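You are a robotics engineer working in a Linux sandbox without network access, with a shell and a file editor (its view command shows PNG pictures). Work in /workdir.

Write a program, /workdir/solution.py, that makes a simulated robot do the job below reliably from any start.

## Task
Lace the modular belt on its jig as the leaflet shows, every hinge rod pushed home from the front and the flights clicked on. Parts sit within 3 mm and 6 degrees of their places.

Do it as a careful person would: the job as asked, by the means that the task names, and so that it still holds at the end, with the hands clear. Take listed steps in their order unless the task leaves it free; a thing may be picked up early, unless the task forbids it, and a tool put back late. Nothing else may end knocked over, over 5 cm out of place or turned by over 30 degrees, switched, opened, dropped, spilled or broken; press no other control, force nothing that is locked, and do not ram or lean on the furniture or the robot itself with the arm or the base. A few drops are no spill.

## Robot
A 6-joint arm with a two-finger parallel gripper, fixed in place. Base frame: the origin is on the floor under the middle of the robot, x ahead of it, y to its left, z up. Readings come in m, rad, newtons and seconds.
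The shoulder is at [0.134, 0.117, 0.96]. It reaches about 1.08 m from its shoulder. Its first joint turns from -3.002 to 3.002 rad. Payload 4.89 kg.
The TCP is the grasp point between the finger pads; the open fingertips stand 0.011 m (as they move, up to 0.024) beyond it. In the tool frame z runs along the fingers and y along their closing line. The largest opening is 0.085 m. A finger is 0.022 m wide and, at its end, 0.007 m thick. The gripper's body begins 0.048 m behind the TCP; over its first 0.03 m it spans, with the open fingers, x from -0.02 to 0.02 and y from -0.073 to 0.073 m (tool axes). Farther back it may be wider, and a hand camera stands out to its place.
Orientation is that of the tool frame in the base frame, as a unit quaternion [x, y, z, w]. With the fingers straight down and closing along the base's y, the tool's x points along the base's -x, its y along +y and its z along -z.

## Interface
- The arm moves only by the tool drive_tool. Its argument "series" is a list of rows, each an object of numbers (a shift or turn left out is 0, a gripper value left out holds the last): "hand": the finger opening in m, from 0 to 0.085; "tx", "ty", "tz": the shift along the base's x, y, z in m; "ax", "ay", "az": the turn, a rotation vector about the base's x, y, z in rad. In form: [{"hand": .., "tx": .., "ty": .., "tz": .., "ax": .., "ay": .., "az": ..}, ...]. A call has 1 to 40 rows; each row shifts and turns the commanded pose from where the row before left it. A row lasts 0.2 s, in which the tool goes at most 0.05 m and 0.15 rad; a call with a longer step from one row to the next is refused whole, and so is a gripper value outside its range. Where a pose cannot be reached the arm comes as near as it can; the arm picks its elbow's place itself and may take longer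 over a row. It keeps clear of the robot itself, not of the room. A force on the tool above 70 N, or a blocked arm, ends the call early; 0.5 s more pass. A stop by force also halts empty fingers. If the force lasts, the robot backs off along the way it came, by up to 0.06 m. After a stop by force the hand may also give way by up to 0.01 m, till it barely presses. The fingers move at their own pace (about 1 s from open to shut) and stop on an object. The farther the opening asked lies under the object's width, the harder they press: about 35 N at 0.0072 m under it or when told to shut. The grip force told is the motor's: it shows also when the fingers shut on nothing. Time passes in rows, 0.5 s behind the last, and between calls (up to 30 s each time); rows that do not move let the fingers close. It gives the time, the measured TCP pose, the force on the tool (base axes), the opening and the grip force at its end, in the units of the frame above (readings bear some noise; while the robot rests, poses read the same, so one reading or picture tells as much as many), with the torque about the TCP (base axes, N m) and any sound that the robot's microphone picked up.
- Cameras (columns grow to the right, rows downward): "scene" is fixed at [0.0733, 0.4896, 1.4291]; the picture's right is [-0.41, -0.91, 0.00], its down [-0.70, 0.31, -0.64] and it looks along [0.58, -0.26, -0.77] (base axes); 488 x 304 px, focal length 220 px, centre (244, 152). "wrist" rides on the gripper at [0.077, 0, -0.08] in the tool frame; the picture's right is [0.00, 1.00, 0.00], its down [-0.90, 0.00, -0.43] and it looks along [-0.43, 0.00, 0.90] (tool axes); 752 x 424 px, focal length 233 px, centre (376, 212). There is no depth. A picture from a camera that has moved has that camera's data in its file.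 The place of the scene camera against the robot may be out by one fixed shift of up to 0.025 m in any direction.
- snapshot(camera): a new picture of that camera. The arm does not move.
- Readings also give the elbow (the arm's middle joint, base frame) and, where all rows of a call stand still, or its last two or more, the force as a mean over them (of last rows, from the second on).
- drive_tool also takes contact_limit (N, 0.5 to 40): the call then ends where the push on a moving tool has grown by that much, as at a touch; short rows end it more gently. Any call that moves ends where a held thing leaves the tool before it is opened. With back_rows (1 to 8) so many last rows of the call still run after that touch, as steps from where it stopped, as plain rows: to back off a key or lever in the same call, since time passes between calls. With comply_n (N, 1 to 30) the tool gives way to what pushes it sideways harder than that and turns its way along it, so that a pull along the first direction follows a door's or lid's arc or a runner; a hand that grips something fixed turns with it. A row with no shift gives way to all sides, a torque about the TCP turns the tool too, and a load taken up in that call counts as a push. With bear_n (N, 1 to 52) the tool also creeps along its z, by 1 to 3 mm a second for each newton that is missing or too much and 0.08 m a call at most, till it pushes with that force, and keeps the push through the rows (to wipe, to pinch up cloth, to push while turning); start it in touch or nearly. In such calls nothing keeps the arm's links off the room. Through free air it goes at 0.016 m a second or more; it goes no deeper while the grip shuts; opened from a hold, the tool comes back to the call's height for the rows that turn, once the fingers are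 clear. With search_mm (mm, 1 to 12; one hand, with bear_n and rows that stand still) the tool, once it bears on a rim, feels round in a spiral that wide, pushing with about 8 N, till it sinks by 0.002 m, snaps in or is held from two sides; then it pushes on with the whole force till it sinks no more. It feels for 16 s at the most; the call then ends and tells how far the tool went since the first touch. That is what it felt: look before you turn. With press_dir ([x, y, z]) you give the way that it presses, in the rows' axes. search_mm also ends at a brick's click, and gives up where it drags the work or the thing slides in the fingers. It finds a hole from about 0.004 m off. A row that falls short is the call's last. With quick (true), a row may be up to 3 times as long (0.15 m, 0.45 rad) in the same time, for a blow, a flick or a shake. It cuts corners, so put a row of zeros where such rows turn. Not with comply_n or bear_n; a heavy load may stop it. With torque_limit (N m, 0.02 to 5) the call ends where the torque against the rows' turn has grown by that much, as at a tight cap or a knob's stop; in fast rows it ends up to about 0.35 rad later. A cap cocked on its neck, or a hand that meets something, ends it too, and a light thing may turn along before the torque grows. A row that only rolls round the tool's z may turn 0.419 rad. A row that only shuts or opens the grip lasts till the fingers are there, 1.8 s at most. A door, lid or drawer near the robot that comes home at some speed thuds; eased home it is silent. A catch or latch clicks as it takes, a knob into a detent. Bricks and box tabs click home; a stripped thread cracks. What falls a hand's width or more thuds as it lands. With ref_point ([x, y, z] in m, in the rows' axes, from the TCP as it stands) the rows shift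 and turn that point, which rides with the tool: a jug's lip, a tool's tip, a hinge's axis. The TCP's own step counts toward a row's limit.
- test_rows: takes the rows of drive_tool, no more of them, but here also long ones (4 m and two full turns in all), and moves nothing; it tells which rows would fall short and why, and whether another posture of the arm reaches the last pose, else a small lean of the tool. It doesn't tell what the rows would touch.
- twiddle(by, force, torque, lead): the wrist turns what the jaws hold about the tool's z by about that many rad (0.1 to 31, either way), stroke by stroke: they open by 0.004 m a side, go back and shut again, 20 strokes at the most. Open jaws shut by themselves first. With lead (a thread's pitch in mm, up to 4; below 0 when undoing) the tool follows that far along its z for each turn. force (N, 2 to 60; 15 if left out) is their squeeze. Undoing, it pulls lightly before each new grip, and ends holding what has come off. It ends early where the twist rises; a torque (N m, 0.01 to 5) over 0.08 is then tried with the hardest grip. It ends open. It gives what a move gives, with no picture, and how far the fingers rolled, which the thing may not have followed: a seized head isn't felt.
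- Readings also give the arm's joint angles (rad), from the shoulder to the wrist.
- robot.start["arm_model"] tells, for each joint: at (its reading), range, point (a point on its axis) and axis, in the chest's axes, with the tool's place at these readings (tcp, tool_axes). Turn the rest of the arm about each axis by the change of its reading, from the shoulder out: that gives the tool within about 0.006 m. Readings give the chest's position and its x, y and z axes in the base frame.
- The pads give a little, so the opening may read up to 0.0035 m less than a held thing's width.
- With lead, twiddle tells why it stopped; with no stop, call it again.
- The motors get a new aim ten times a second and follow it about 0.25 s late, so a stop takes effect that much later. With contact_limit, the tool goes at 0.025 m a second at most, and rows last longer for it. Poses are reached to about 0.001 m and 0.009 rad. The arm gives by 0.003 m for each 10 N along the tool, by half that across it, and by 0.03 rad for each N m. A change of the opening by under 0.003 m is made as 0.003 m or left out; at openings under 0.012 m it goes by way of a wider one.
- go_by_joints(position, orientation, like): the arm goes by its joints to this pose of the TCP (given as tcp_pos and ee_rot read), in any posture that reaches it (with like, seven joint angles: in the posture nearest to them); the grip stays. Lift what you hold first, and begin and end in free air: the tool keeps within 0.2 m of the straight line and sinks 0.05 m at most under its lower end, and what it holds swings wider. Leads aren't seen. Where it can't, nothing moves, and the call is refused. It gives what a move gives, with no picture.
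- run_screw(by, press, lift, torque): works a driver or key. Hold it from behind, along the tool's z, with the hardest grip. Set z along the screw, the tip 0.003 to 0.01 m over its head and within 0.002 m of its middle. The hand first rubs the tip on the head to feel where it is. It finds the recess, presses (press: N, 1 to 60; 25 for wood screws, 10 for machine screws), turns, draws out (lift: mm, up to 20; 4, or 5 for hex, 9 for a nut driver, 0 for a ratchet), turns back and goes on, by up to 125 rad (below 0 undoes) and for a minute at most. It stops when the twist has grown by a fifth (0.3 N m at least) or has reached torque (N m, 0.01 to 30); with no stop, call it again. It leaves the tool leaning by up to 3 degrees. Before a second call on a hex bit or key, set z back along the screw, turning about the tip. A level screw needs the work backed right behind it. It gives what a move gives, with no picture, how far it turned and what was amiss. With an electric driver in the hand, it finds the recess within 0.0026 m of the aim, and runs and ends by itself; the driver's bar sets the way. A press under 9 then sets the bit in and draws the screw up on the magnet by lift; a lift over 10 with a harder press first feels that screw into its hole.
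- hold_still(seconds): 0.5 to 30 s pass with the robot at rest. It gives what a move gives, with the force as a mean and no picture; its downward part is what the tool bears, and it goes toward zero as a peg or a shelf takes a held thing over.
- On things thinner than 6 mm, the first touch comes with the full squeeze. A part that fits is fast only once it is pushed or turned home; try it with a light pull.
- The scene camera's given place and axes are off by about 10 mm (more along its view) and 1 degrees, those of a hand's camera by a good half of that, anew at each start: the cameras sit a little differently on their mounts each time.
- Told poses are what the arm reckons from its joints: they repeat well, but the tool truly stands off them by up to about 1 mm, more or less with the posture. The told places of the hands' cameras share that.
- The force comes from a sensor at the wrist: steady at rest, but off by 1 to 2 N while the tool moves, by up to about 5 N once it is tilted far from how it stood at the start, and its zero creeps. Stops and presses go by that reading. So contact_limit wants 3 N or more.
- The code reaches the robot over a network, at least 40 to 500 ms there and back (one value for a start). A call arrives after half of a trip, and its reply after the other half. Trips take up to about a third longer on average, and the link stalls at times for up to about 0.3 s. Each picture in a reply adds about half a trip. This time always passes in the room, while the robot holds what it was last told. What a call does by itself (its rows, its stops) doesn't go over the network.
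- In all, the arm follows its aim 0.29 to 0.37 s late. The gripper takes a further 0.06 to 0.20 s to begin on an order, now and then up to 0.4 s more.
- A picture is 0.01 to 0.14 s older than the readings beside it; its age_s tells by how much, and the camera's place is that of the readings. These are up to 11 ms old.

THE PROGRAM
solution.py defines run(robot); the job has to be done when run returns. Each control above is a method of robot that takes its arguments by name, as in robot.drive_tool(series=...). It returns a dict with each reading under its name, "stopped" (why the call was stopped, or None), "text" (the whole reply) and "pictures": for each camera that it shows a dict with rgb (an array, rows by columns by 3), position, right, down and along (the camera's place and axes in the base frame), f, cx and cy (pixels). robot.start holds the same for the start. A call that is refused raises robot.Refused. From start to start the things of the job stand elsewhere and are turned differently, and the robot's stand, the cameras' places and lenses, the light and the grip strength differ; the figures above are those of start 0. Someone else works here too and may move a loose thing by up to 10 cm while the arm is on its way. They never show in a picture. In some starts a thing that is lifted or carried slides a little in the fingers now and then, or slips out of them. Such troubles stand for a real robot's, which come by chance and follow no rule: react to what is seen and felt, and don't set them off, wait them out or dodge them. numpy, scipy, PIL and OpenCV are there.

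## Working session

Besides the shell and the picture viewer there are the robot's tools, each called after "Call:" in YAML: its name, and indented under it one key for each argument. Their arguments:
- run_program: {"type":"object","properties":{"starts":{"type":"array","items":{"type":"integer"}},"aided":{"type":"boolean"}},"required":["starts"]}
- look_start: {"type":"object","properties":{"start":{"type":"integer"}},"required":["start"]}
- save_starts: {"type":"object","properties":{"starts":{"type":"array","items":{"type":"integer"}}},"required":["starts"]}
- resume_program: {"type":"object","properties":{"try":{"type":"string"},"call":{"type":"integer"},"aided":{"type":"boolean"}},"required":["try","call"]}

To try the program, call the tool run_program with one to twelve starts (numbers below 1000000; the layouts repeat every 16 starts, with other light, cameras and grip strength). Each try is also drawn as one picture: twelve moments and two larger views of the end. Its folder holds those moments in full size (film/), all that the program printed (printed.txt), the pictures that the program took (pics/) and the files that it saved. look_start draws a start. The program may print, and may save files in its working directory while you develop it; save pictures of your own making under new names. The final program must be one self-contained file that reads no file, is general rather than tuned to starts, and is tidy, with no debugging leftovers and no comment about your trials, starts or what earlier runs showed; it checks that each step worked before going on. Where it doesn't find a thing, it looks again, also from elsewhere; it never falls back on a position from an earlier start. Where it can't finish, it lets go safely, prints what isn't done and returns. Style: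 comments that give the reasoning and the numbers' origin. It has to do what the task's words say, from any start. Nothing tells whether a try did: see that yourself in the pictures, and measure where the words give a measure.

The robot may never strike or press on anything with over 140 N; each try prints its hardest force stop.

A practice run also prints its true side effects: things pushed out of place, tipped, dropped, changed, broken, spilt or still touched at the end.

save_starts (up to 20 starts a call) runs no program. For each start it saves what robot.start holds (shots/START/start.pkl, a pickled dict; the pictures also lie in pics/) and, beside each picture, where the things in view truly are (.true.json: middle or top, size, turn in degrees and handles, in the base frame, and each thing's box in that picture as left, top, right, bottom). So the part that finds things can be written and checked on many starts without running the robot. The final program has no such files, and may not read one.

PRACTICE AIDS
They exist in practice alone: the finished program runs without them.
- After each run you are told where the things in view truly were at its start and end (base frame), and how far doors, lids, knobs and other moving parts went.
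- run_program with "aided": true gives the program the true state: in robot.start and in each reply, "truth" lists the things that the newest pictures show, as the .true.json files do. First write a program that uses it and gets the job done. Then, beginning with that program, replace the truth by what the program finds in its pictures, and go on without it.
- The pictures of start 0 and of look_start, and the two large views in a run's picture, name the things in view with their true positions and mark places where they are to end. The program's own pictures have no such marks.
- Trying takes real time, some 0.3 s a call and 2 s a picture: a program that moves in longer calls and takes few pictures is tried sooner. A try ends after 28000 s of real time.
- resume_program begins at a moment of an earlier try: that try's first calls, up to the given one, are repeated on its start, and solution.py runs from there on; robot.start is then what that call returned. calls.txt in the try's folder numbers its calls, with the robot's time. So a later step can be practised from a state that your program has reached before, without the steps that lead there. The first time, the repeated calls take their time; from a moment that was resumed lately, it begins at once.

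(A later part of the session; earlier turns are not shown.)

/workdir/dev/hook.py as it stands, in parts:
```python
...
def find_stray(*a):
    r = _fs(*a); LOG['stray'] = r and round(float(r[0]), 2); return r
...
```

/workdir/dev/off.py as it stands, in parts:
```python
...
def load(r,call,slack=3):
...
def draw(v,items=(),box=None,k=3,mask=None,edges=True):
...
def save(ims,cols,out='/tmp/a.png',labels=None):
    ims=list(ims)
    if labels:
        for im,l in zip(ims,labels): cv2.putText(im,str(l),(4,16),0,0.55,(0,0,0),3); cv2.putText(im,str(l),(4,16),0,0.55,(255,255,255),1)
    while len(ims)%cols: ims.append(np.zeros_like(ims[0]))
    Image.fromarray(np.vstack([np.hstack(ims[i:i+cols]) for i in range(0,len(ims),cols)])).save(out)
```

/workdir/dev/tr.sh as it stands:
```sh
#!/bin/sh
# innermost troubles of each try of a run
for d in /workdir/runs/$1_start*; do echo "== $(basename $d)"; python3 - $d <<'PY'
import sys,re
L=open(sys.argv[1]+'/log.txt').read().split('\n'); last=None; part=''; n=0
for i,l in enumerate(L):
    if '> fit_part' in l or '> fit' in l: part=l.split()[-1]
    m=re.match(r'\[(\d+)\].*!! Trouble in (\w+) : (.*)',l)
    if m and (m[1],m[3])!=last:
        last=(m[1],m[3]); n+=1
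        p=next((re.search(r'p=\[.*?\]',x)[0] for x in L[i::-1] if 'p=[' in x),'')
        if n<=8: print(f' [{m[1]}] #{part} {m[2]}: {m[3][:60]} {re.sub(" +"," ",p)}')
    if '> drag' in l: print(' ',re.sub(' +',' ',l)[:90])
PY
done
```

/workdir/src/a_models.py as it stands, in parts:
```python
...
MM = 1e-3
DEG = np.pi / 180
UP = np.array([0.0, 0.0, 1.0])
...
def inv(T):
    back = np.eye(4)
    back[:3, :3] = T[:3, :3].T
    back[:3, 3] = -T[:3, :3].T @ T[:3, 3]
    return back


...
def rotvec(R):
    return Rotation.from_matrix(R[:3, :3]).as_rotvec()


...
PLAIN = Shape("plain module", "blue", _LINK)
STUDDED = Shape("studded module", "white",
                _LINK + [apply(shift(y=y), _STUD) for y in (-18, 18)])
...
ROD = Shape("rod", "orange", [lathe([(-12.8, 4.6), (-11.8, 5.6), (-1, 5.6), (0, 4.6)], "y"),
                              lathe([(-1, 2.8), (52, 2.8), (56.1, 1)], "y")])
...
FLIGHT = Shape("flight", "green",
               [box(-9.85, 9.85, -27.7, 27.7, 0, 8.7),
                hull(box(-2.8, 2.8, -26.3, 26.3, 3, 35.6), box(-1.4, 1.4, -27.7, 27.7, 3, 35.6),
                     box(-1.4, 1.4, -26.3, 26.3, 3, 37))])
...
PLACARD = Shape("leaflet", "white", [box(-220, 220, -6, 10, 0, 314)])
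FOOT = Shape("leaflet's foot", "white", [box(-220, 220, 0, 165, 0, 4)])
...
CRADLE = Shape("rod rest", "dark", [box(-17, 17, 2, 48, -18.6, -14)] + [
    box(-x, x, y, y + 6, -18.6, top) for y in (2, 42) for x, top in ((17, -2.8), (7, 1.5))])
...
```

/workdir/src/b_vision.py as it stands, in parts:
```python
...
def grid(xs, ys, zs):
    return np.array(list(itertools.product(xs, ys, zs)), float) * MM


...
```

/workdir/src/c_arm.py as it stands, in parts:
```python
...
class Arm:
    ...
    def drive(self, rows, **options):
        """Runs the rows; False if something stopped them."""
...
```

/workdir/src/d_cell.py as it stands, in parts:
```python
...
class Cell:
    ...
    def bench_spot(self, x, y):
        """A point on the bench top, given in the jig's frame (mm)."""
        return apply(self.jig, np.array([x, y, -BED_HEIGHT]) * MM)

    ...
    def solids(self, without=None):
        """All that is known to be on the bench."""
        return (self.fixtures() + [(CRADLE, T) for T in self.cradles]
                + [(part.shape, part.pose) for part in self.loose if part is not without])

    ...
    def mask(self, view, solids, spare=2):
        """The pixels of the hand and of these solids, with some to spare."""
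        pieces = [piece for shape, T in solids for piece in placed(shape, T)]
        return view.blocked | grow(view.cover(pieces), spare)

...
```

Call:
run_program:
  starts: [3,4,6,7,8,9,11,13]
  aided: true

```text
start 3: the program ran to its end; ended at 1098 s after 417 calls; force stops 0; side effects: none; picture: runs/017_start3/film.png
truly, at the start (base frame, m): plain belt module middle [0.118, 0.527, 0.747], turned 37.0 degrees; studded belt module middle [0.266, 0.836, 0.75], turned 112.0 degrees; plain belt module middle [0.055, 0.707, 0.747], turned -54.0 degrees; studded belt module middle [0.121, 0.821, 0.75], turned 152.0 degrees; plain belt module middle [0.404, 0.585, 0.747], turned 173.0 degrees; studded belt module middle [0.205, 0.556, 0.75], turned -33.0 degrees; plain belt module middle [0.163, 0.672, 0.747], turned -178.0 degrees; hinge rod middle [0.53, 0.308, 0.759], turned -40.0 degrees; hinge rod middle [0.556, 0.286, 0.759], turned -40.0 degrees; hinge rod middle [0.582, 0.264, 0.759], turned -40.0 degrees; hinge rod middle [0.608, 0.242, 0.759], turned -40.0 degrees; hinge rod middle [0.634, 0.22, 0.759], turned -40.0 degrees; hinge rod middle [0.66, 0.198, 0.759], turned -40.0 degrees; belt flight middle [0.537, 0.42, 0.751], turned 58.0 degrees; belt flight middle [0.635, 0.349, 0.758], turned -54.0 degrees; belt flight middle [0.68, 0.295, 0.758], turned -46.0 degrees
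truly, at the end (base frame, m): plain belt module middle [0.339, 0.538, 0.771], turned -45.0 degrees; studded belt module middle [0.299, 0.719, 0.75], turned 53.0 degrees; plain belt module middle [0.055, 0.707, 0.747], turned -54.0 degrees; studded belt module middle [0.368, 0.509, 0.774], turned -45.0 degrees; plain belt module middle [0.283, 0.594, 0.771], turned -45.0 degrees; studded belt module middle [0.311, 0.566, 0.774], turned -45.0 degrees; plain belt module middle [0.396, 0.481, 0.771], turned -45.0 degrees; hinge rod middle [0.53, 0.308, 0.759], turned -40.0 degrees; hinge rod middle [0.556, 0.286, 0.759], turned -40.0 degrees; hinge rod middle [0.582, 0.264, 0.759], turned -40.0 degrees; hinge rod middle [0.608, 0.242, 0.759], turned -40.0 degrees; hinge rod middle [0.634, 0.22, 0.759], turned -40.0 degrees; hinge rod middle [0.66, 0.198, 0.759], turned -40.0 degrees; belt flight middle [0.537, 0.42, 0.751], turned 58.0 degrees; belt flight middle [0.635, 0.349, 0.758], turned -54.0 degrees; belt flight middle [0.68, 0.295, 0.758], turned -46.0 degrees
cpu 79 pics 175 belt 5

start 4: the program ran to its end; ended at 862 s after 349 calls; force stops 0; side effects: none; picture: runs/017_start4/film.png
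truly, at the start (base frame, m): plain belt module middle [0.425, 0.628, 0.747], turned 70.0 degrees; studded belt module middle [0.237, 0.526, 0.75], turned 165.0 degrees; plain belt module middle [0.309, 0.649, 0.747], turned -76.0 degrees; studded belt module middle [0.297, 0.459, 0.75], turned -35.0 degrees; plain belt module middle [0.63, 0.512, 0.747], turned 145.0 degrees; studded belt module middle [0.134, 0.759, 0.75], turned 25.0 degrees; plain belt module middle [0.517, 0.82, 0.747], turned -42.0 degrees; hinge rod middle [0.558, 0.222, 0.759], turned -56.0 degrees; hinge rod middle [0.577, 0.194, 0.759], turned -56.0 degrees; hinge rod middle [0.596, 0.166, 0.759], turned -56.0 degrees; hinge rod middle [0.615, 0.138, 0.759], turned -56.0 degrees; hinge rod middle [0.634, 0.11, 0.759], turned -56.0 degrees; hinge rod middle [0.653, 0.081, 0.759], turned -56.0 degrees; belt flight middle [0.682, 0.332, 0.758], turned -81.0 degrees; belt flight middle [0.752, 0.396, 0.758], turned -43.0 degrees; belt flight middle [0.864, 0.267, 0.758], turned -17.0 degrees
truly, at the end (base frame, m): plain belt module middle [0.389, 0.488, 0.771], turned -45.0 degrees; studded belt module middle [0.474, 0.403, 0.774], turned -45.0 degrees; plain belt module middle [0.502, 0.375, 0.771], turned -45.0 degrees; studded belt module middle [0.418, 0.46, 0.774], turned -45.0 degrees; plain belt module middle [0.446, 0.431, 0.771], turned -45.0 degrees; studded belt module middle [0.531, 0.347, 0.774], turned -45.0 degrees; plain belt module middle [0.517, 0.824, 0.747], turned -37.0 degrees; hinge rod middle [0.558, 0.222, 0.759], turned -56.0 degrees; hinge rod middle [0.577, 0.194, 0.759], turned -56.0 degrees; hinge rod middle [0.596, 0.166, 0.759], turned -56.0 degrees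; hinge rod middle [0.615, 0.138, 0.759], turned -56.0 degrees; hinge rod middle [0.634, 0.11, 0.759], turned -56.0 degrees; hinge rod middle [0.653, 0.081, 0.759], turned -56.0 degrees; belt flight middle [0.682, 0.332, 0.758], turned -81.0 degrees; belt flight middle [0.752, 0.396, 0.758], turned -43.0 degrees; belt flight middle [0.864, 0.267, 0.758], turned -17.0 degrees
cpu 31 pics 139 belt 6

start 6: the program ran to its end; ended at 770 s after 319 calls; force stops 0; side effects: none; picture: runs/017_start6/film.png
truly, at the start (base frame, m): plain belt module middle [0.274, 0.873, 0.747], turned 146.0 degrees; studded belt module middle [0.343, 0.445, 0.75], turned 178.0 degrees; plain belt module middle [0.093, 0.864, 0.747], turned -172.0 degrees; studded belt module middle [0.236, 0.538, 0.75], turned -142.0 degrees; plain belt module middle [0.501, 0.647, 0.747], turned 69.0 degrees; studded belt module middle [0.169, 0.582, 0.75], turned 136.0 degrees; plain belt module middle [0.269, 0.72, 0.747], turned 77.0 degrees; hinge rod middle [0.627, 0.31, 0.759], turned -80.0 degrees; hinge rod middle [0.633, 0.277, 0.759], turned -80.0 degrees; hinge rod middle [0.639, 0.244, 0.759], turned -80.0 degrees; hinge rod middle [0.645, 0.21, 0.759], turned -80.0 degrees; hinge rod middle [0.651, 0.177, 0.759], turned -80.0 degrees; belt flight middle [0.699, 0.495, 0.747], turned 21.0 degrees; belt flight middle [0.761, 0.407, 0.758], turned -37.0 degrees; belt flight middle [0.804, 0.354, 0.758], turned -46.0 degrees; rod rest middle [0.647, 0.228, 0.75], turned -80.0 degrees
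truly, at the end (base frame, m): plain belt module middle [0.467, 0.481, 0.771], turned -44.0 degrees; studded belt module middle [0.382, 0.566, 0.774], turned -45.0 degrees; plain belt module middle [0.524, 0.424, 0.771], turned -45.0 degrees; studded belt module middle [0.438, 0.509, 0.774], turned -44.0 degrees; plain belt module middle [0.41, 0.537, 0.771], turned -44.0 degrees; studded belt module middle [0.495, 0.453, 0.774], turned -45.0 degrees; plain belt module middle [0.353, 0.594, 0.771], turned -44.0 degrees; hinge rod middle [0.363, 0.575, 0.77], turned -43.0 degrees; hinge rod middle [0.391, 0.547, 0.77], turned -44.0 degrees; hinge rod middle [0.42, 0.519, 0.77], turned -43.0 degrees; hinge rod middle [0.447, 0.49, 0.77], turned -46.0 degrees; hinge rod middle [0.477, 0.462, 0.77], turned -44.0 degrees; hinge rod middle [0.505, 0.434, 0.77], turned -44.0 degrees; belt flight middle [0.495, 0.453, 0.797], turned -46.0 degrees; belt flight middle [0.382, 0.566, 0.797], turned 135.0 degrees; belt flight middle [0.438, 0.509, 0.797], turned -45.0 degrees
cpu 33 pics 72 belt 16

start 7: the program ran to its end; ended at 743 s after 322 calls; force stops 0; side effects: none; picture: runs/017_start7/film.png
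truly, at the start (base frame, m): plain belt module middle [0.436, 0.52, 0.747], turned 81.0 degrees; studded belt module middle [0.241, 0.888, 0.75], turned -99.0 degrees; plain belt module middle [0.136, 0.932, 0.747], turned 42.0 degrees; studded belt module middle [0.275, 0.736, 0.75], turned 59.0 degrees; plain belt module middle [0.466, 0.744, 0.747], turned -124.0 degrees; studded belt module middle [0.398, 0.845, 0.75], turned 119.0 degrees; plain belt module middle [0.147, 0.741, 0.747], turned -110.0 degrees; hinge rod middle [0.524, 0.377, 0.759], turned -54.0 degrees; hinge rod middle [0.544, 0.349, 0.759], turned -54.0 degrees; hinge rod middle [0.564, 0.322, 0.759], turned -54.0 degrees; hinge rod middle [0.584, 0.294, 0.759], turned -54.0 degrees; hinge rod middle [0.604, 0.267, 0.759], turned -54.0 degrees; hinge rod middle [0.624, 0.239, 0.759], turned -54.0 degrees; belt flight middle [0.642, 0.538, 0.751], turned 45.0 degrees; belt flight middle [0.691, 0.372, 0.758], turned -35.0 degrees; belt flight middle [0.781, 0.482, 0.758], turned -19.0 degrees
truly, at the end (base frame, m): plain belt module middle [0.601, 0.687, 0.747], turned -45.0 degrees; studded belt module middle [0.241, 0.888, 0.75], turned -99.0 degrees; plain belt module middle [0.136, 0.932, 0.747], turned 42.0 degrees; studded belt module middle [0.417, 0.672, 0.774], turned -45.0 degrees; plain belt module middle [0.389, 0.7, 0.771], turned -45.0 degrees; studded belt module middle [0.474, 0.615, 0.774], turned -47.0 degrees; plain belt module middle [0.445, 0.644, 0.771], turned -45.0 degrees; hinge rod middle [0.524, 0.377, 0.759], turned -54.0 degrees; hinge rod middle [0.544, 0.349, 0.759], turned -54.0 degrees; hinge rod middle [0.564, 0.322, 0.759], turned -54.0 degrees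; hinge rod middle [0.584, 0.294, 0.759], turned -54.0 degrees; hinge rod middle [0.604, 0.267, 0.759], turned -54.0 degrees; hinge rod middle [0.624, 0.239, 0.759], turned -54.0 degrees; belt flight middle [0.642, 0.538, 0.751], turned 45.0 degrees; belt flight middle [0.691, 0.372, 0.758], turned -35.0 degrees; belt flight middle [0.781, 0.482, 0.758], turned -19.0 degrees
cpu 65 pics 89 belt 4

start 8: the program ran to its end; ended at 688 s after 327 calls; force stops 0; side effects: none; picture: runs/017_start8/film.png
truly, at the start (base frame, m): plain belt module middle [0.523, 0.671, 0.747], turned 168.0 degrees; studded belt module middle [0.428, 0.944, 0.75], turned -23.0 degrees; plain belt module middle [0.277, 0.612, 0.747], turned 50.0 degrees; studded belt module middle [0.166, 0.748, 0.75], turned -35.0 degrees; plain belt module middle [0.406, 0.451, 0.747], turned -47.0 degrees; studded belt module middle [0.339, 0.548, 0.75], turned 37.0 degrees; plain belt module middle [0.342, 0.898, 0.747], turned -126.0 degrees; hinge rod middle [0.524, 0.368, 0.759], turned -43.0 degrees; hinge rod middle [0.548, 0.345, 0.759], turned -43.0 degrees; hinge rod middle [0.573, 0.322, 0.759], turned -43.0 degrees; hinge rod middle [0.598, 0.298, 0.759], turned -43.0 degrees; hinge rod middle [0.622, 0.275, 0.759], turned -43.0 degrees; hinge rod middle [0.647, 0.251, 0.759], turned -43.0 degrees; belt flight middle [0.571, 0.435, 0.758], turned -20.0 degrees; belt flight middle [0.656, 0.392, 0.758], turned -52.0 degrees; belt flight middle [0.802, 0.466, 0.758], turned -61.0 degrees
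truly, at the end (base frame, m): plain belt module middle [0.41, 0.608, 0.771], turned -44.0 degrees; studded belt module middle [0.495, 0.524, 0.774], turned -44.0 degrees; plain belt module middle [0.354, 0.665, 0.771], turned -44.0 degrees; studded belt module middle [0.439, 0.58, 0.774], turned -44.0 degrees; plain belt module middle [0.467, 0.552, 0.771], turned -44.0 degrees; studded belt module middle [0.382, 0.637, 0.774], turned -44.0 degrees; plain belt module middle [0.524, 0.495, 0.771], turned -46.0 degrees; hinge rod middle [0.363, 0.646, 0.77], turned -43.0 degrees; hinge rod middle [0.392, 0.618, 0.77], turned -44.0 degrees; hinge rod middle [0.42, 0.589, 0.77], turned -43.0 degrees; hinge rod middle [0.448, 0.561, 0.77], turned -46.0 degrees; hinge rod middle [0.476, 0.533, 0.77], turned -43.0 degrees; hinge rod middle [0.504, 0.505, 0.77], turned -45.0 degrees; belt flight middle [0.382, 0.637, 0.797], turned 135.0 degrees; belt flight middle [0.439, 0.58, 0.797], turned 135.0 degrees; belt flight middle [0.495, 0.524, 0.797], turned -45.0 degrees
cpu 15 pics 73 belt 16

start 9: the program ran to its end; ended at 1135 s after 391 calls; force stops 0; side effects: none; picture: runs/017_start9/film.png
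truly, at the start (base frame, m): plain belt module middle [0.258, 0.726, 0.747], turned -48.0 degrees; studded belt module middle [0.135, 0.52, 0.75], turned -88.0 degrees; plain belt module middle [-0.042, 0.869, 0.747], turned 66.0 degrees; studded belt module middle [0.024, 0.714, 0.75], turned 136.0 degrees; plain belt module middle [0.447, 0.498, 0.747], turned -17.0 degrees; studded belt module middle [0.327, 0.58, 0.75], turned 136.0 degrees; plain belt module middle [-0.002, 0.601, 0.747], turned -45.0 degrees; hinge rod middle [0.447, 0.352, 0.759], turned -64.0 degrees; hinge rod middle [0.461, 0.321, 0.759], turned -64.0 degrees; hinge rod middle [0.476, 0.291, 0.759], turned -64.0 degrees; hinge rod middle [0.491, 0.26, 0.759], turned -64.0 degrees; belt flight middle [0.484, 0.43, 0.758], turned -25.0 degrees; belt flight middle [0.604, 0.425, 0.747], turned 102.0 degrees; belt flight middle [0.593, 0.322, 0.758], turned -44.0 degrees
truly, at the end (base frame, m): plain belt module middle [0.212, 0.594, 0.771], turned -47.0 degrees; studded belt module middle [0.24, 0.566, 0.774], turned -45.0 degrees; plain belt module middle [-0.042, 0.869, 0.747], turned 66.0 degrees; studded belt module middle [0.297, 0.509, 0.774], turned -43.0 degrees; plain belt module middle [0.269, 0.537, 0.771], turned -45.0 degrees; studded belt module middle [0.412, 0.597, 0.75], turned 133.0 degrees; plain belt module middle [0.326, 0.481, 0.771], turned -45.0 degrees; hinge rod middle [0.447, 0.352, 0.759], turned -64.0 degrees; hinge rod middle [0.461, 0.321, 0.759], turned -64.0 degrees; hinge rod middle [0.476, 0.291, 0.759], turned -64.0 degrees; hinge rod middle [0.491, 0.26, 0.759], turned -64.0 degrees; hinge rod middle [0.506, 0.23, 0.759], turned -64.0 degrees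; hinge rod middle [0.521, 0.199, 0.759], turned -64.0 degrees; belt flight middle [0.484, 0.43, 0.758], turned -25.0 degrees; belt flight middle [0.604, 0.425, 0.747], turned 102.0 degrees; belt flight middle [0.593, 0.322, 0.758], turned -44.0 degrees
cpu 75 pics 159 belt 5

start 11: the program ran to its end; ended at 846 s after 390 calls; force stops 1, the hardest at 70 N; side effects: none; picture: runs/017_start11/film.png
truly, at the start (base frame, m): plain belt module middle [0.46, 0.61, 0.747], turned -83.0 degrees; studded belt module middle [0.279, 0.574, 0.75], turned -167.0 degrees; plain belt module middle [0.34, 0.473, 0.747], turned 137.0 degrees; studded belt module middle [0.442, 0.76, 0.75], turned -11.0 degrees; plain belt module middle [0.563, 0.558, 0.747], turned -108.0 degrees; studded belt module middle [0.308, 0.692, 0.75], turned -39.0 degrees; plain belt module middle [0.156, 0.649, 0.747], turned -148.0 degrees; hinge rod middle [0.621, 0.339, 0.759], turned -55.0 degrees; hinge rod middle [0.641, 0.311, 0.759], turned -55.0 degrees; hinge rod middle [0.661, 0.283, 0.759], turned -55.0 degrees; hinge rod middle [0.68, 0.255, 0.759], turned -55.0 degrees; hinge rod middle [0.7, 0.228, 0.759], turned -55.0 degrees; hinge rod middle [0.72, 0.2, 0.759], turned -55.0 degrees; belt flight middle [0.645, 0.502, 0.758], turned -22.0 degrees; belt flight middle [0.779, 0.382, 0.758], turned -81.0 degrees; belt flight middle [0.804, 0.31, 0.758], turned -74.0 degrees
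truly, at the end (base frame, m): plain belt module middle [0.502, 0.445, 0.771], turned -45.0 degrees; studded belt module middle [0.417, 0.531, 0.774], turned -45.0 degrees; plain belt module middle [0.389, 0.559, 0.771], turned -44.0 degrees; studded belt module middle [0.53, 0.418, 0.774], turned -44.0 degrees; plain belt module middle [0.445, 0.502, 0.771], turned -45.0 degrees; studded belt module middle [0.474, 0.474, 0.774], turned -44.0 degrees; plain belt module middle [0.559, 0.389, 0.771], turned -46.0 degrees; hinge rod middle [0.398, 0.54, 0.77], turned -43.0 degrees; hinge rod middle [0.427, 0.512, 0.77], turned -44.0 degrees; hinge rod middle [0.455, 0.483, 0.77], turned -44.0 degrees; hinge rod middle [0.484, 0.455, 0.77], turned -43.0 degrees; hinge rod middle [0.511, 0.427, 0.77], turned -44.0 degrees; hinge rod middle [0.54, 0.399, 0.77], turned -45.0 degrees; belt flight middle [0.417, 0.531, 0.797], turned -45.0 degrees; belt flight middle [0.474, 0.474, 0.797], turned 134.0 degrees; belt flight middle [0.53, 0.418, 0.797], turned -45.0 degrees
cpu 26 pics 98 belt 16

start 13: the program ran to its end; ended at 606 s after 294 calls; force stops 0; side effects: none; picture: runs/017_start13/film.png
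truly, at the start (base frame, m): plain belt module middle [0.322, 0.632, 0.747], turned 143.0 degrees; studded belt module middle [0.506, 0.644, 0.75], turned 36.0 degrees; plain belt module middle [0.375, 0.892, 0.747], turned -33.0 degrees; studded belt module middle [0.427, 0.826, 0.75], turned 35.0 degrees; plain belt module middle [0.369, 0.465, 0.747], turned -34.0 degrees; studded belt module middle [0.309, 0.794, 0.75], turned -117.0 degrees; plain belt module middle [0.118, 0.693, 0.747], turned -33.0 degrees; hinge rod middle [0.5, 0.298, 0.759], turned -14.0 degrees; hinge rod middle [0.532, 0.29, 0.759], turned -14.0 degrees; hinge rod middle [0.565, 0.281, 0.759], turned -14.0 degrees; hinge rod middle [0.598, 0.273, 0.759], turned -14.0 degrees; hinge rod middle [0.631, 0.265, 0.759], turned -14.0 degrees; hinge rod middle [0.664, 0.256, 0.759], turned -14.0 degrees; belt flight middle [0.657, 0.523, 0.758], turned -52.0 degrees; belt flight middle [0.755, 0.434, 0.758], turned -15.0 degrees; belt flight middle [0.742, 0.218, 0.758], turned -22.0 degrees
truly, at the end (base frame, m): plain belt module middle [0.446, 0.502, 0.771], turned -45.0 degrees; studded belt module middle [0.417, 0.531, 0.774], turned -44.0 degrees; plain belt module middle [0.559, 0.389, 0.771], turned -46.0 degrees; studded belt module middle [0.474, 0.474, 0.774], turned -44.0 degrees; plain belt module middle [0.389, 0.559, 0.771], turned -44.0 degrees; studded belt module middle [0.53, 0.418, 0.774], turned -44.0 degrees; plain belt module middle [0.502, 0.445, 0.771], turned -44.0 degrees; hinge rod middle [0.398, 0.54, 0.77], turned -43.0 degrees; hinge rod middle [0.427, 0.512, 0.77], turned -43.0 degrees; hinge rod middle [0.455, 0.483, 0.77], turned -44.0 degrees;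 hinge rod middle [0.484, 0.455, 0.77], turned -43.0 degrees; hinge rod middle [0.512, 0.426, 0.77], turned -43.0 degrees; hinge rod middle [0.54, 0.399, 0.77], turned -45.0 degrees; belt flight middle [0.417, 0.531, 0.797], turned -45.0 degrees; belt flight middle [0.474, 0.474, 0.797], turned -45.0 degrees; belt flight middle [0.53, 0.418, 0.797], turned -45.0 degrees
cpu 14 pics 72 belt 16
```

```bash
cd /workdir; dev/tr.sh 017
```

```text
== 017_start11
 [41] #0 lay_module: a plain module has slid in the fingers p=[-120.5 0.5 54.7]
 [83] #1 lay_module: a studded module has slid in the fingers p=[-79.9 -0.5 54.2]
 [115] #1 lay_module: a studded module has slid in the fingers p=[-80.6 0.3 53.6]
== 017_start13
== 017_start3
 [105] #3 lay_module: a part slipped out of the fingers p=[-160.8 85.2 54.3]
 [197] #5 fit_part: no studded module is to be seen p=[39.2 -0.2 65.3]
 [253] #5 fit_part: no studded module is to be seen p=[ 64.7 -25.3 95.1]
 [307] #5 fit_part: no studded module is to be seen p=[ 64.5 -25.1 95.2]
 [361] #5 fit_part: no studded module is to be seen p=[ 65.2 -24.9 95.2]
 [415] #5 fit_part: no studded module is to be seen p=[ 65.5 -24.2 94.8]
== 017_start4
 [130] #6 pick: the fingers did not close on the plain module as they should p=[-265.1 324.1 58. ]
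 [190] #6 fit_part: no plain module is to be seen p=[ 65.3 -25.3 95.7]
 [242] #6 fit_part: no plain module is to be seen p=[ 64.4 -25.6 94.9]
 [295] #6 fit_part: no plain module is to be seen p=[ 64.8 -25.3 95.2]
 [347] #6 fit_part: no plain module is to be seen p=[ 65.1 -24.6 95.2]
== 017_start6
== 017_start7
 [69] #2 lay_module: a part slipped out of the fingers p=[ 36.3 -90. 54.5]
 [166] #4 lay_module: a module does not go down over its tooth p=[39.3 1.3 52.9]
 [202] #4 lay_module: a module does not go down over its tooth p=[40. -0.4 55.2]
 [240] #4 lay_module: a module does not go down over its tooth p=[40.5 0.5 53. ]
 [278] #4 lay_module: a module does not go down over its tooth p=[40.8 0.2 54. ]
 [314] #4 lay_module: a module does not go down over its tooth p=[39.9 -0.9 53.3]
== 017_start8
  [117] > drag studded module q=0.84 at [-264.8 249.6 -14.5] yaw -23.4 tilt 0
== 017_start9
 [53] #1 inspect: a studded module is no longer where it was p=[-28.9 73.7 47.9]
 [178] #5 fit_part: no studded module is to be seen p=[40.7 -0.6 64.8]
 [234] #5 fit_part: no studded module is to be seen p=[ 65.3 -25. 94.4]
  [265] > drag studded module q=1.00 at [-69.4 7.7 -9.4] yaw -56.3 tilt 136
 [272] #5 inspect: a studded module is no longer where it was p=[-72.7 -80. 61.9]
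 [333] #5 fit_part: no studded module is to be seen p=[ 65.3 -24.2 95. ]
 [389] #5 fit_part: no studded module is to be seen p=[ 64.7 -25.2 94.9]
```

```bash
cd /workdir; cat > dev/lg.sh <<'EOF'
#!/bin/sh
# dev/lg.sh RUN START FROM TO [all]: the log between two calls; without "all" no drive/snap lines
awk -v a=$3 -v b=$4 -v all="$5" '{ n=$0; sub(/^\[/,"",n); sub(/\].*/,"",n); n=n+0; if (n>=a && n<=b && (all!="" || ($0 !~ /drive[0-9]/ && $0 !~ /snap$/))) print }' /workdir/runs/$1_start$2/log.txt | sed 's/  */ /g' | cut -c1-220
EOF
chmod +x dev/lg.sh; dev/lg.sh 017 3 95 260
```

```text
[95] > let_go 0.068
[98] > fit_part 3
[98] > pick studded module q=0.89 at [-302.8 159.2 -14. ] yaw -248.0 tilt 0
[100] > inspect studded module q=0.89 at [-302.8 159.2 -14. ] yaw -248.0 tilt 0
[101] studded module q=0.91 at [-303. 158.8 -13.2] yaw -247.7 tilt 1 err [ 0.56 -0. 1.63] yaw 0.3 tilt 0
[104] > lay_module 3
[105] !! Trouble in lay_module : a part slipped out of the fingers
[105] !! Trouble in fit_part : a part slipped out of the fingers
[105] PRINT Looking again: a part slipped out of the fingers.
[105] > free_hand
[108] > restock
[108] > study studded module [-160.8 85.1 42.4]
[114] studied: 0.08 NOTHING
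[114] > take_stock
[126] plain module q=0.91 at [-259.1 -30. -16.8] yaw -178.2 tilt 0
[126] plain module q=0.88 at [-361.6 -80.9 -16.1] yaw -53.8 tilt 1
[126] studded module q=0.89 at [-197.3 100.3 -14.3] yaw 52.8 tilt 0
[126] studded module q=0.85 at [-394.7 46.5 -13.9] yaw -208.3 tilt 1
[126] rod q=0.87 at [291. -25.2 -5.7] yaw -40.4 tilt 0
[126] rod q=0.87 at [257.1 -28. -5.7] yaw -40.4 tilt 0
[126] rod q=0.86 at [358.9 -19.5 -5.8] yaw -40.3 tilt 0
[126] rod q=0.85 at [325. -22.3 -5.8] yaw -40.2 tilt 0
[126] rod q=0.84 at [426.8 -13.4 -5.9] yaw -40.2 tilt 0
[126] rod q=0.83 at [392.9 -16.5 -5.8] yaw -40.1 tilt 0
[126] flight q=0.94 at [182.7 56.5 -14.3] yaw -121.8 tilt 90
[126] flight q=0.93 at [303.1 75.5 -6.3] yaw -234.3 tilt 1
[126] flight q=0.92 at [372.5 69.4 -5.6] yaw -225.7 tilt 1
[126] > study studded module [-197.3 100.3 -14.3]
[132] studied: 0.16 NOTHING
[132] > study studded module [ 0. 0. -24.]
[138] studied: 0.06 NOTHING
[138] > study studded module [-130. 0. -24.]
[145] studied: 0.08 NOTHING
[145] > study studded module [130. 0. -24.]
[151] studied: 0.14 NOTHING
[151] > study studded module [428.8 -34.8 -5.9]
[157] studied: -0.02 NOTHING
[157] > study studded module [360.9 -40.6 -5.8]
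[164] studied: -0.08 NOTHING
[164] > clear_jig
[164] > check_belt
[168] > fit_part 3
[168] > pick studded module q=0.85 at [-394.7 46.5 -13.9] yaw -208.3 tilt 1
[170] > inspect studded module q=0.85 at [-394.7 46.5 -13.9] yaw -208.3 tilt 1
[171] studded module q=0.94 at [-394.6 45.9 -13.5] yaw -208.3 tilt 1 err [ 0.99 -0.05 1.14] yaw -0.3 tilt 0
[174] > lay_module 3
[176] held: steady 208/0.63 [-0.5 0.68 -0.27 0.11 -0.09 -0.3 ] slid 229/0.70 [-0.82 0.71 0.42 0.35 -1.37 -0.23] err [0.66 0.78 1.21] yaw -0.4 tilt 1
[178] > let_go 0.068
[181] > fit_part 4
[181] > pick plain module q=0.91 at [-259.1 -30. -16.8] yaw -178.2 tilt 0
[183] > inspect plain module q=0.91 at [-259.1 -30. -16.8] yaw -178.2 tilt 0
[184] plain module q=0.89 at [-260.3 -30.4 -15.6] yaw -178.2 tilt 0 err [0.02 0.09 2.13] yaw -0.2 tilt 0
[188] > lay_module 4
[190] held: steady 291/0.85 [ 0.44 -0.47 1.51 -0.05 0.01 -0.17] slid 298/0.87 [ 0.58 -0.47 1.34 -0.16 0.02 -0.21] err [0.52 0.02 1.02] yaw -0.5 tilt 0
[194] > let_go 0.068
[197] > fit_part 5
[197] !! Trouble in fit_part : no studded module is to be seen
[197] PRINT Looking again: no studded module is to be seen.
[197] > free_hand
[200] > restock
[200] > take_stock
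[212] plain module q=0.89 at [-361.2 -80.9 -16. ] yaw -53.9 tilt 1
[212] studded module q=0.93 at [-197. 100.4 -14.1] yaw 52.6 tilt 0
[212] rod q=0.87 at [393. -16.2 -5.8] yaw -39.9 tilt 0
[212] rod q=0.87 at [359.1 -18.8 -5.9] yaw -40.2 tilt 0
[212] rod q=0.85 at [257.2 -27.8 -5.8] yaw -39.9 tilt 0
[212] rod q=0.85 at [427. -13.2 -5.9] yaw -40.1 tilt 0
[212] rod q=0.84 at [325.1 -22. -5.8] yaw -40.0 tilt 0
[212] rod q=0.83 at [291.2 -24.9 -5.7] yaw -40.3 tilt 0
[212] flight q=0.92 at [372.6 69.6 -5.6] yaw -225.7 tilt 1
[212] flight q=0.90 at [182.9 56.7 -14.5] yaw -121.7 tilt 90
[212] flight q=0.88 at [303.1 75.8 -6.1] yaw -234.3 tilt 1
[212] > study studded module [-197. 100.4 -14.1]
[218] studied: 0.06 NOTHING
[218] > study studded module [ 0. 0. -24.]
[225] studied: 0.08 NOTHING
[225] > study studded module [-130. 0. -24.]
[231] studied: 0.1 NOTHING
[231] > study studded module [130. 0. -24.]
[237] studied: 0.07 NOTHING
[237] > study studded module [428.8 -34.8 -5.9]
[243] studied: 0.01 NOTHING
[243] > study studded module [360.9 -40.6 -5.8]
[249] studied: 0.01 NOTHING
[249] > clear_jig
[249] > check_belt
[253] seated 2 [-1.3 -0.59 0.55]
[253] > fit_part 5
[253] !! Trouble in fit_part : no studded module is to be seen
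[253] PRINT Looking again: no studded module is to be seen.
[253] > free_hand
[254] > restock
[254] > take_stock
```

```bash
cd /workdir; dev/lg.sh 017 4 112 135 all; dev/lg.sh 017 4 135 192
```

```text
[112] drive3 t=222.9 p=[-492.1 11.5 41.4] F=[ 0.2 0.2 -0.2] w=72.5/0.0 
[113] drive11 {'contact_limit': 5} t=225.8 p=[-491.3 11.3 -1.9] F=[0. 0.1 0.3] w=72.5/0.0 
[114] drive3 t=227.7 p=[-491.3 11.3 -1.8] F=[ 0. -0.1 0.3] w=56.0/38.1 
[115] drive5 t=229.4 p=[-491.4 11.4 40.8] F=[-0.1 -0.1 -0.8] w=56.0/38.5 
[115] > lay_module 5
[116] drive22 t=234.6 p=[80.6 -1. 53.8] F=[-0.4 0.5 -0.7] w=56.0/38.3 
[117] snap
[117] held: steady 209/0.63 [-0.47 -0.42 0.65 0.05 -0.04 0.04] slid 224/0.68 [-1.08 -0.45 1.45 0.24 -0.3 0.11] err [ 0.1 -0.84 -0.03] yaw 0.3 tilt 1
[118] drive3 t=236.2 p=[79.7 0.7 39.2] F=[ 0.1 -0.1 -0.3] w=56.0/38.4 
[119] drive21 {'contact_limit': 6} t=241.2 p=[79.9 0.7 22.1] F=[-0.1 0.4 0.6] w=56.0/38.6 stopped in row 21 
[119] > let_go 0.068
[120] drive3 t=242.9 p=[79.9 0.7 22.1] F=[-0.4 0.4 0.1] w=68.4/0.1 
[121] drive5 t=244.6 p=[80.1 0.4 64.7] F=[-0.6 0.1 -0.5] w=68.4/0.1 
[122] snap
[122] > fit_part 6
[122] > pick plain module q=0.86 at [-264. 325.5 -17.2] yaw -41.3 tilt 0
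[123] drive19 t=249.8 p=[-265.4 323.1 43.3] F=[ 0.4 -1.1 -0.8] w=68.4/0.1 
[123] > inspect plain module q=0.86 at [-264. 325.5 -17.2] yaw -41.3 tilt 0
[124] snap
[124] plain module q=0.92 at [-264. 325.7 -17.7] yaw -41.5 tilt 0 err [ 0.73 -0.49 0.09] yaw 0.5 tilt 0
[125] drive3 t=251.5 p=[-263.6 324.5 48.3] F=[ 0. -1. -1.] w=68.4/0.1 
[126] drive11 {'contact_limit': 5} t=254.4 p=[-264. 323.5 5.7] F=[ 0.4 -0.8 -1.2] w=68.4/0.1 
[127] drive3 t=257.4 p=[-264.8 323.8 14.4] F=[-1.1 -3.6 13.4] w=0.0/28.7 
[127] > let_go 0.07
[128] drive3 t=260.5 p=[-264.8 323.7 14.6] F=[ 0. -1. -1.] w=69.9/0.0 
[129] drive5 t=262.2 p=[-264.4 322.9 48.1] F=[ 0.6 -1.1 -1.4] w=69.9/0.2 
[130] drive3 t=263.5 p=[-265.1 324.1 58. ] F=[-0.1 -1.1 -0.9] w=69.9/0.2 
[130] !! Trouble in pick : the fingers did not close on the plain module as they should
[130] !! Trouble in fit_part : the fingers did not close on the plain module as they should
[130] PRINT Looking again: the fingers did not close on the plain module as they should.
[130] > free_hand
[131] drive6 t=265.5 p=[-265.1 324.1 57.9] F=[-0.1 -1.1 -1.5] w=69.9/0.1 
[132] drive5 t=267.2 p=[-264.9 324.2 100.7] F=[ 0.1 -0.8 -1.1] w=69.9/0.1 
[133] drive3 t=268.9 p=[-264.9 324.2 100.7] F=[-0.2 -0.9 -1.2] w=85.3/0.2 
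[133] > restock
[133] > study plain module [-264. 325.7 -17.7]
[134] drive7 t=271.0 p=[-266.9 335.6 85.7] F=[-0.1 -1.7 -0.6] w=85.3/0.1 
[135] snap
[140] studied: 0.16 NOTHING
[140] > take_stock
[150] plain module q=0.86 at [-267.9 328.4 -17.2] yaw -36.3 tilt 0
[150] rod q=0.87 at [321.1 -94.4 -5.4] yaw -56.1 tilt 0
[150] rod q=0.87 at [254.3 -81.2 -5.5] yaw -56.2 tilt 0
[150] rod q=0.86 at [287.8 -87.5 -5.5] yaw -56.2 tilt 0
[150] rod q=0.86 at [220.8 -74.6 -5.5] yaw -56.1 tilt 0
[150] rod q=0.86 at [187.5 -68.3 -5.4] yaw -56.1 tilt 0
[150] rod q=0.84 at [ 354.5 -101.2 -5.5] yaw -55.9 tilt 0
[150] flight q=0.92 at [372.3 179.6 -5.5] yaw -197.4 tilt 1
[150] flight q=0.92 at [197.5 97.3 -5.5] yaw -260.7 tilt 1
[150] flight q=0.90 at [202. 191.9 -5.6] yaw -223.3 tilt 0
[150] > study plain module [-267.9 328.4 -17.2]
[155] studied: 0.21 NOTHING
[155] > study plain module [ 0. 0. -24.]
[161] studied: None NOTHING
[161] > study plain module [-130. 0. -24.]
[167] studied: None NOTHING
[167] > study plain module [130. 0. -24.]
[173] studied: None NOTHING
[173] > study plain module [ 350.1 -122.2 -5.5]
[179] studied: None NOTHING
[179] > study plain module [ 249.7 -102.6 -5.4]
[185] studied: None NOTHING
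[185] > clear_jig
[185] > check_belt
[190] > fit_part 6
[190] !! Trouble in fit_part : no plain module is to be seen
[190] PRINT Looking again: no plain module is to be seen.
[190] > free_hand
[191] > restock
[191] > take_stock
```

```bash
cd /workdir; ls runs/017_start3/*.pkl | tr '\n' ' ' | sed 's/runs\/017_start3\///g' | cut -c1-900; cat > dev/t5.py <<'EOF'
import sys; sys.path.insert(0,'/workdir/dev')
from off import *
import time
def sights_of(run,calls,shape):
    out=[]
    for c in calls:
        job,v=load(run,c)
        alike=[(o,T) for o,T in job.solids() if o.colour==shape.colour or o in (PLACARD,FOOT) or (o is CRADLE and shape is STUDDED)]
        out.append((v,job.mask(v,alike,1)))
    return job,out
if __name__=='__main__':
    run='/workdir/runs/'+sys.argv[1]; calls=[int(c) for c in sys.argv[2].split(',')]; shape={'p':PLAIN,'s':STUDDED,'r':ROD,'f':FLIGHT}[sys.argv[3]]
    job,s=sights_of(run,calls,shape)
    spot=job.bench_spot(*[float(a) for a in sys.argv[4].split(',')])+20*MM*UP
    near=range(-90,91,4)
    t=time.time(); r=find_stray(s,shape,spot+grid(near,near,range(-16,50,4))); print(time.time()-t)
    if r: print(r[0],(inv(job.jig)@r[1])[:3,3]*1e3, rotvec(inv(job.jig)@r[1])/DEG)
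    save([draw(v,[(shape,r[1])] if r else [],k=1,mask=m) for v,m in s],2)
EOF
python3 dev/t5.py 017_start3 128,130,132 s -197,100
```

```text
s002.pkl s004.pkl s006.pkl s008.pkl s010.pkl s012.pkl s014.pkl s016.pkl s018.pkl s020.pkl s022.pkl s024.pkl s026.pkl s028.pkl s030.pkl s032.pkl s034.pkl s036.pkl s038.pkl s040.pkl s042.pkl s044.pkl s046.pkl s048.pkl s050.pkl s052.pkl s055.pkl s062.pkl s069.pkl s072.pkl s077.pkl s083.pkl s086.pkl s092.pkl s098.pkl s101.pkl s110.pkl s112.pkl s114.pkl s116.pkl s118.pkl s120.pkl s122.pkl s124.pkl s126.pkl s128.pkl s130.pkl s132.pkl s134.pkl s136.pkl s138.pkl s140.pkl s142.pkl s145.pkl s147.pkl s149.pkl s151.pkl s153.pkl s155.pkl s157.pkl s159.pkl s161.pkl s164.pkl s166.pkl s168.pkl s171.pkl s176.pkl s181.pkl s184.pkl s190.pkl s197.pkl s202.pkl s204.pkl s206.pkl s208.pkl s210.pkl s212.pkl s214.pkl s216.pkl s218.pkl s220.pkl s222.pkl s225.pkl s227.pkl s229.pkl s231.pkl s233.pkl s235.pkl s237.pkl s239.pkl s241.pkl s243.pkl s245.pkl s247.pkl s249.pkl s251.pkl s253.pkl s256.pkl s258.pkl s260.pkl 
1.5992636680603027
0.1960736509229316 [-195.62   97.94  -15.68] [ -93.44 -109.04  -12.43]
```

View /tmp/a.png

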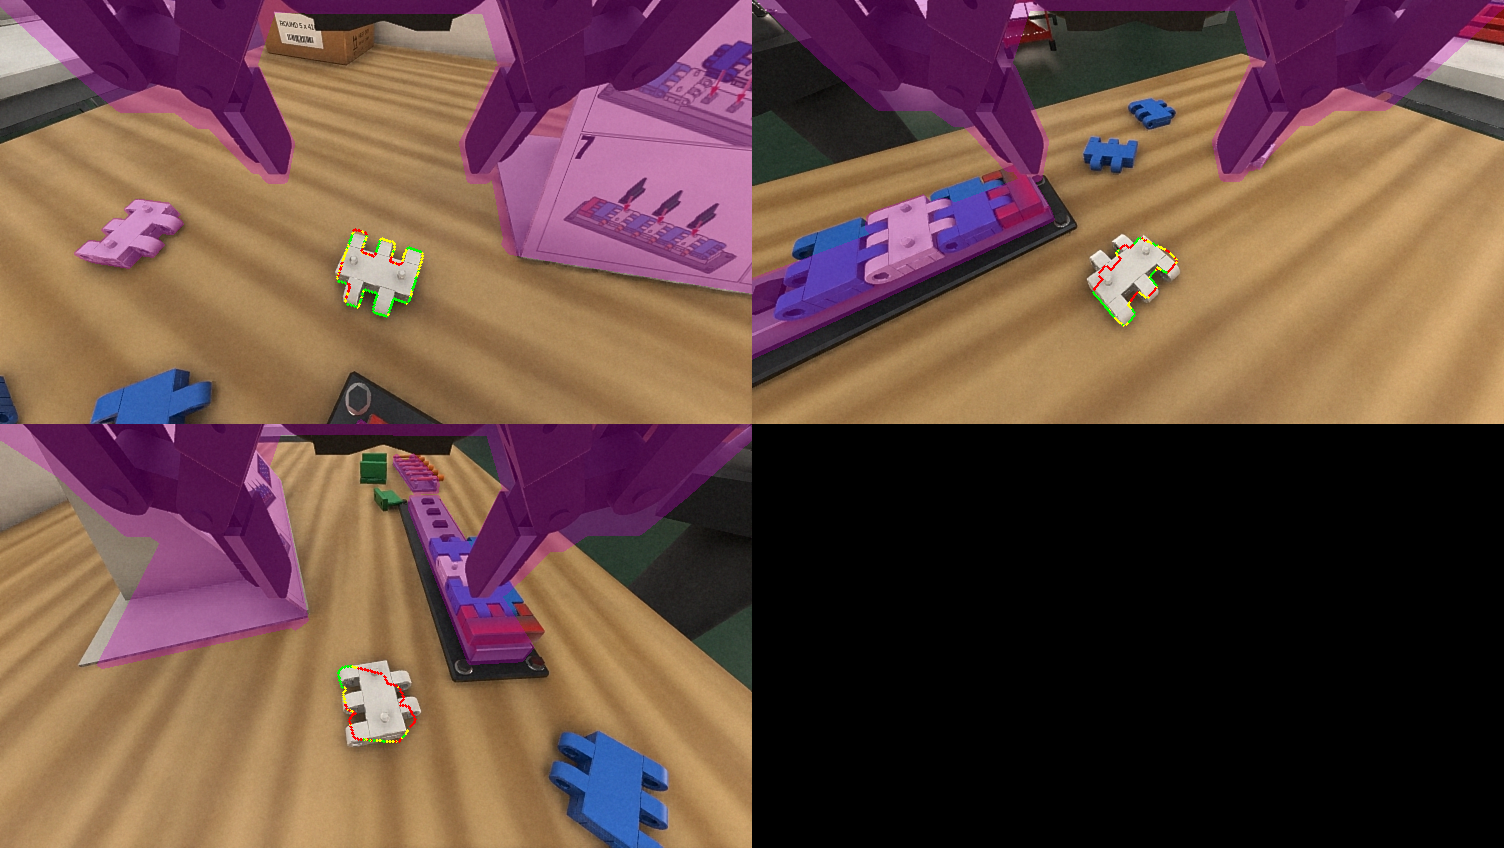

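```bash
cd /workdir; dev/lg.sh 017 7 60 205 | grep -v -E 'rod q=|flight q='
```

```text
[61] > fit_part 2
[61] > pick plain module q=0.84 at [ 40.2 -94. -17.4] yaw 81.6 tilt 0
[63] > inspect plain module q=0.84 at [ 40.2 -94. -17.4] yaw 81.6 tilt 0
[64] plain module q=0.86 at [ 40. -94.3 -16.6] yaw 81.1 tilt 1 err [-0.18 0.27 1.97] yaw 0.1 tilt 0
[68] > lay_module 2
[69] !! Trouble in lay_module : a part slipped out of the fingers
[69] !! Trouble in fit_part : a part slipped out of the fingers
[69] PRINT Looking again: a part slipped out of the fingers.
[69] > free_hand
[72] > restock
[72] > study plain module [ 36.1 -90.1 39.2]
[78] studied: 0.09 NOTHING
[78] > take_stock
[90] plain module q=0.87 at [ 42.9 -100.8 -17.4] yaw 55.9 tilt 0
[90] plain module q=0.87 at [-320.3 -142.2 -17.6] yaw -109.7 tilt 1
[90] plain module q=0.79 at [-463.2 -14.7 -17.6] yaw 42.7 tilt 1
[90] studded module q=0.91 at [-357.7 29.1 -14.3] yaw -99.1 tilt 1
[90] studded module q=0.86 at [-216.3 109.1 -14.4] yaw -241.0 tilt 0
[90] > study plain module [ 42.9 -100.8 -17.4]
[96] studied: 0.09 NOTHING
[96] > study plain module [ 0. 0. -24.]
[103] studied: 0.81 plain module q=1.00 at [ 42.7 -100.6 -17.2] yaw -124.1 tilt 179 err [ 0.33 -0.1 1.38] yaw 179.9 tilt 0
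[103] > clear_jig
[103] > check_belt
[107] > fit_part 2
[107] > pick plain module q=1.00 at [ 42.7 -100.6 -17.2] yaw -124.1 tilt 179
[112] > put_down
[114] > let_go 0.066
[116] > pick plain module q=0.87 at [-320.3 -142.2 -17.6] yaw -109.7 tilt 1
[118] > inspect plain module q=0.87 at [-320.3 -142.2 -17.6] yaw -109.7 tilt 1
[119] plain module q=0.86 at [-319.7 -142. -16.6] yaw -110.0 tilt 1 err [ 0.59 -0.33 2.19] yaw -0.0 tilt 0
[122] > lay_module 2
[124] held: steady 294/0.87 [-0.07 -0.06 0.55 -0.08 -0.01 -0.08] slid 286/0.85 [-0.07 -0.05 0.57 -0.31 -0.11 -0.11] err [0.57 0.24 1.92] yaw -0.1 tilt 1
[126] > let_go 0.068
[129] > fit_part 3
[129] > pick studded module q=0.86 at [-216.3 109.1 -14.4] yaw -241.0 tilt 0
[131] > inspect studded module q=0.86 at [-216.3 109.1 -14.4] yaw -241.0 tilt 0
[132] studded module q=0.91 at [-216.2 108.8 -13.9] yaw -241.1 tilt 0 err [ 0.06 -0.03 2.03] yaw -0.1 tilt 0
[135] > lay_module 3
[137] held: steady 173/0.55 [-0.72 -0.19 -0.09 0.06 -0.03 -0.13] slid 182/0.59 [-1.8 -0.15 1.16 0.33 -0.3 -0.11] err [0.21 0.21 2.32] yaw 0.5 tilt 1
[139] > let_go 0.068
[142] seated 3 [-0.66 -0.11 1.68]
[142] > fit_part 4
[142] > pick plain module q=1.00 at [240. 20. 3.7] yaw 15.1 tilt 90
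[143] > inspect plain module q=1.00 at [240. 20. 3.7] yaw 15.1 tilt 90
[144] plain module q=0.82 at [239.2 20.1 3.7] yaw 16.4 tilt 90 err [-0.35 0.51 1.26] yaw 2.4 tilt 90
[148] > put_down
[150] > let_go 0.066
[152] > pick plain module q=1.00 at [120. 140. -17.] yaw 45.1 tilt 0
[154] > inspect plain module q=1.00 at [120. 140. -17.] yaw 45.1 tilt 0
[155] plain module q=0.88 at [120.6 139.9 -16.8] yaw 45.2 tilt 2 err [0.35 0.04 1.84] yaw 0.2 tilt 180
[159] > lay_module 4
[161] held: steady 218/0.69 [-0.62 -0.32 -0.28 -0.04 -0.08 -0.14] slid 235/0.74 [-1.24 -0.3 0.52 -0.08 -0.57 -0.17] err [0.35 0.42 2.13] yaw -0.0 tilt 179
[166] !! Trouble in lay_module : a module does not go down over its tooth
[166] !! Trouble in fit_part : a module does not go down over its tooth
[166] PRINT Looking again: a module does not go down over its tooth.
[166] > free_hand
[168] > put_down
[170] > let_go 0.068
[173] > restock
[173] > take_stock
[185] plain module q=0.83 at [ 39.7 141.4 -17.4] yaw -44.4 tilt 0
[185] plain module q=0.79 at [-463.1 -14.6 -17.6] yaw 42.5 tilt 0
[185] studded module q=0.89 at [-357.6 29.2 -14.3] yaw -99.2 tilt 1
[185] > clear_jig
[185] > check_belt
[189] seated 3 None
[189] seated 3 [-0.57 -1.44 0.98]
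[189] > fit_part 4
[189] > pick plain module q=0.83 at [ 39.7 141.4 -17.4] yaw -44.4 tilt 0
[191] > inspect plain module q=0.83 at [ 39.7 141.4 -17.4] yaw -44.4 tilt 0
[192] plain module q=0.90 at [ 40. 141. -16.9] yaw -45.0 tilt 1 err [ 0.15 -0.23 1.88] yaw 0.0 tilt 180
[196] > lay_module 4
[198] held: steady 216/0.68 [-0.12 -0.25 0.44 -0.08 -0.04 -0.01] slid 223/0.71 [-0.01 -0.27 0.48 -0.3 -0.95 -0.09] err [ 0.97 -0.15 1.34] yaw -0.0 tilt 180
[202] !! Trouble in lay_module : a module does not go down over its tooth
[202] !! Trouble in fit_part : a module does not go down over its tooth
[202] PRINT Looking again: a module does not go down over its tooth.
[202] > free_hand
[204] > put_down
```

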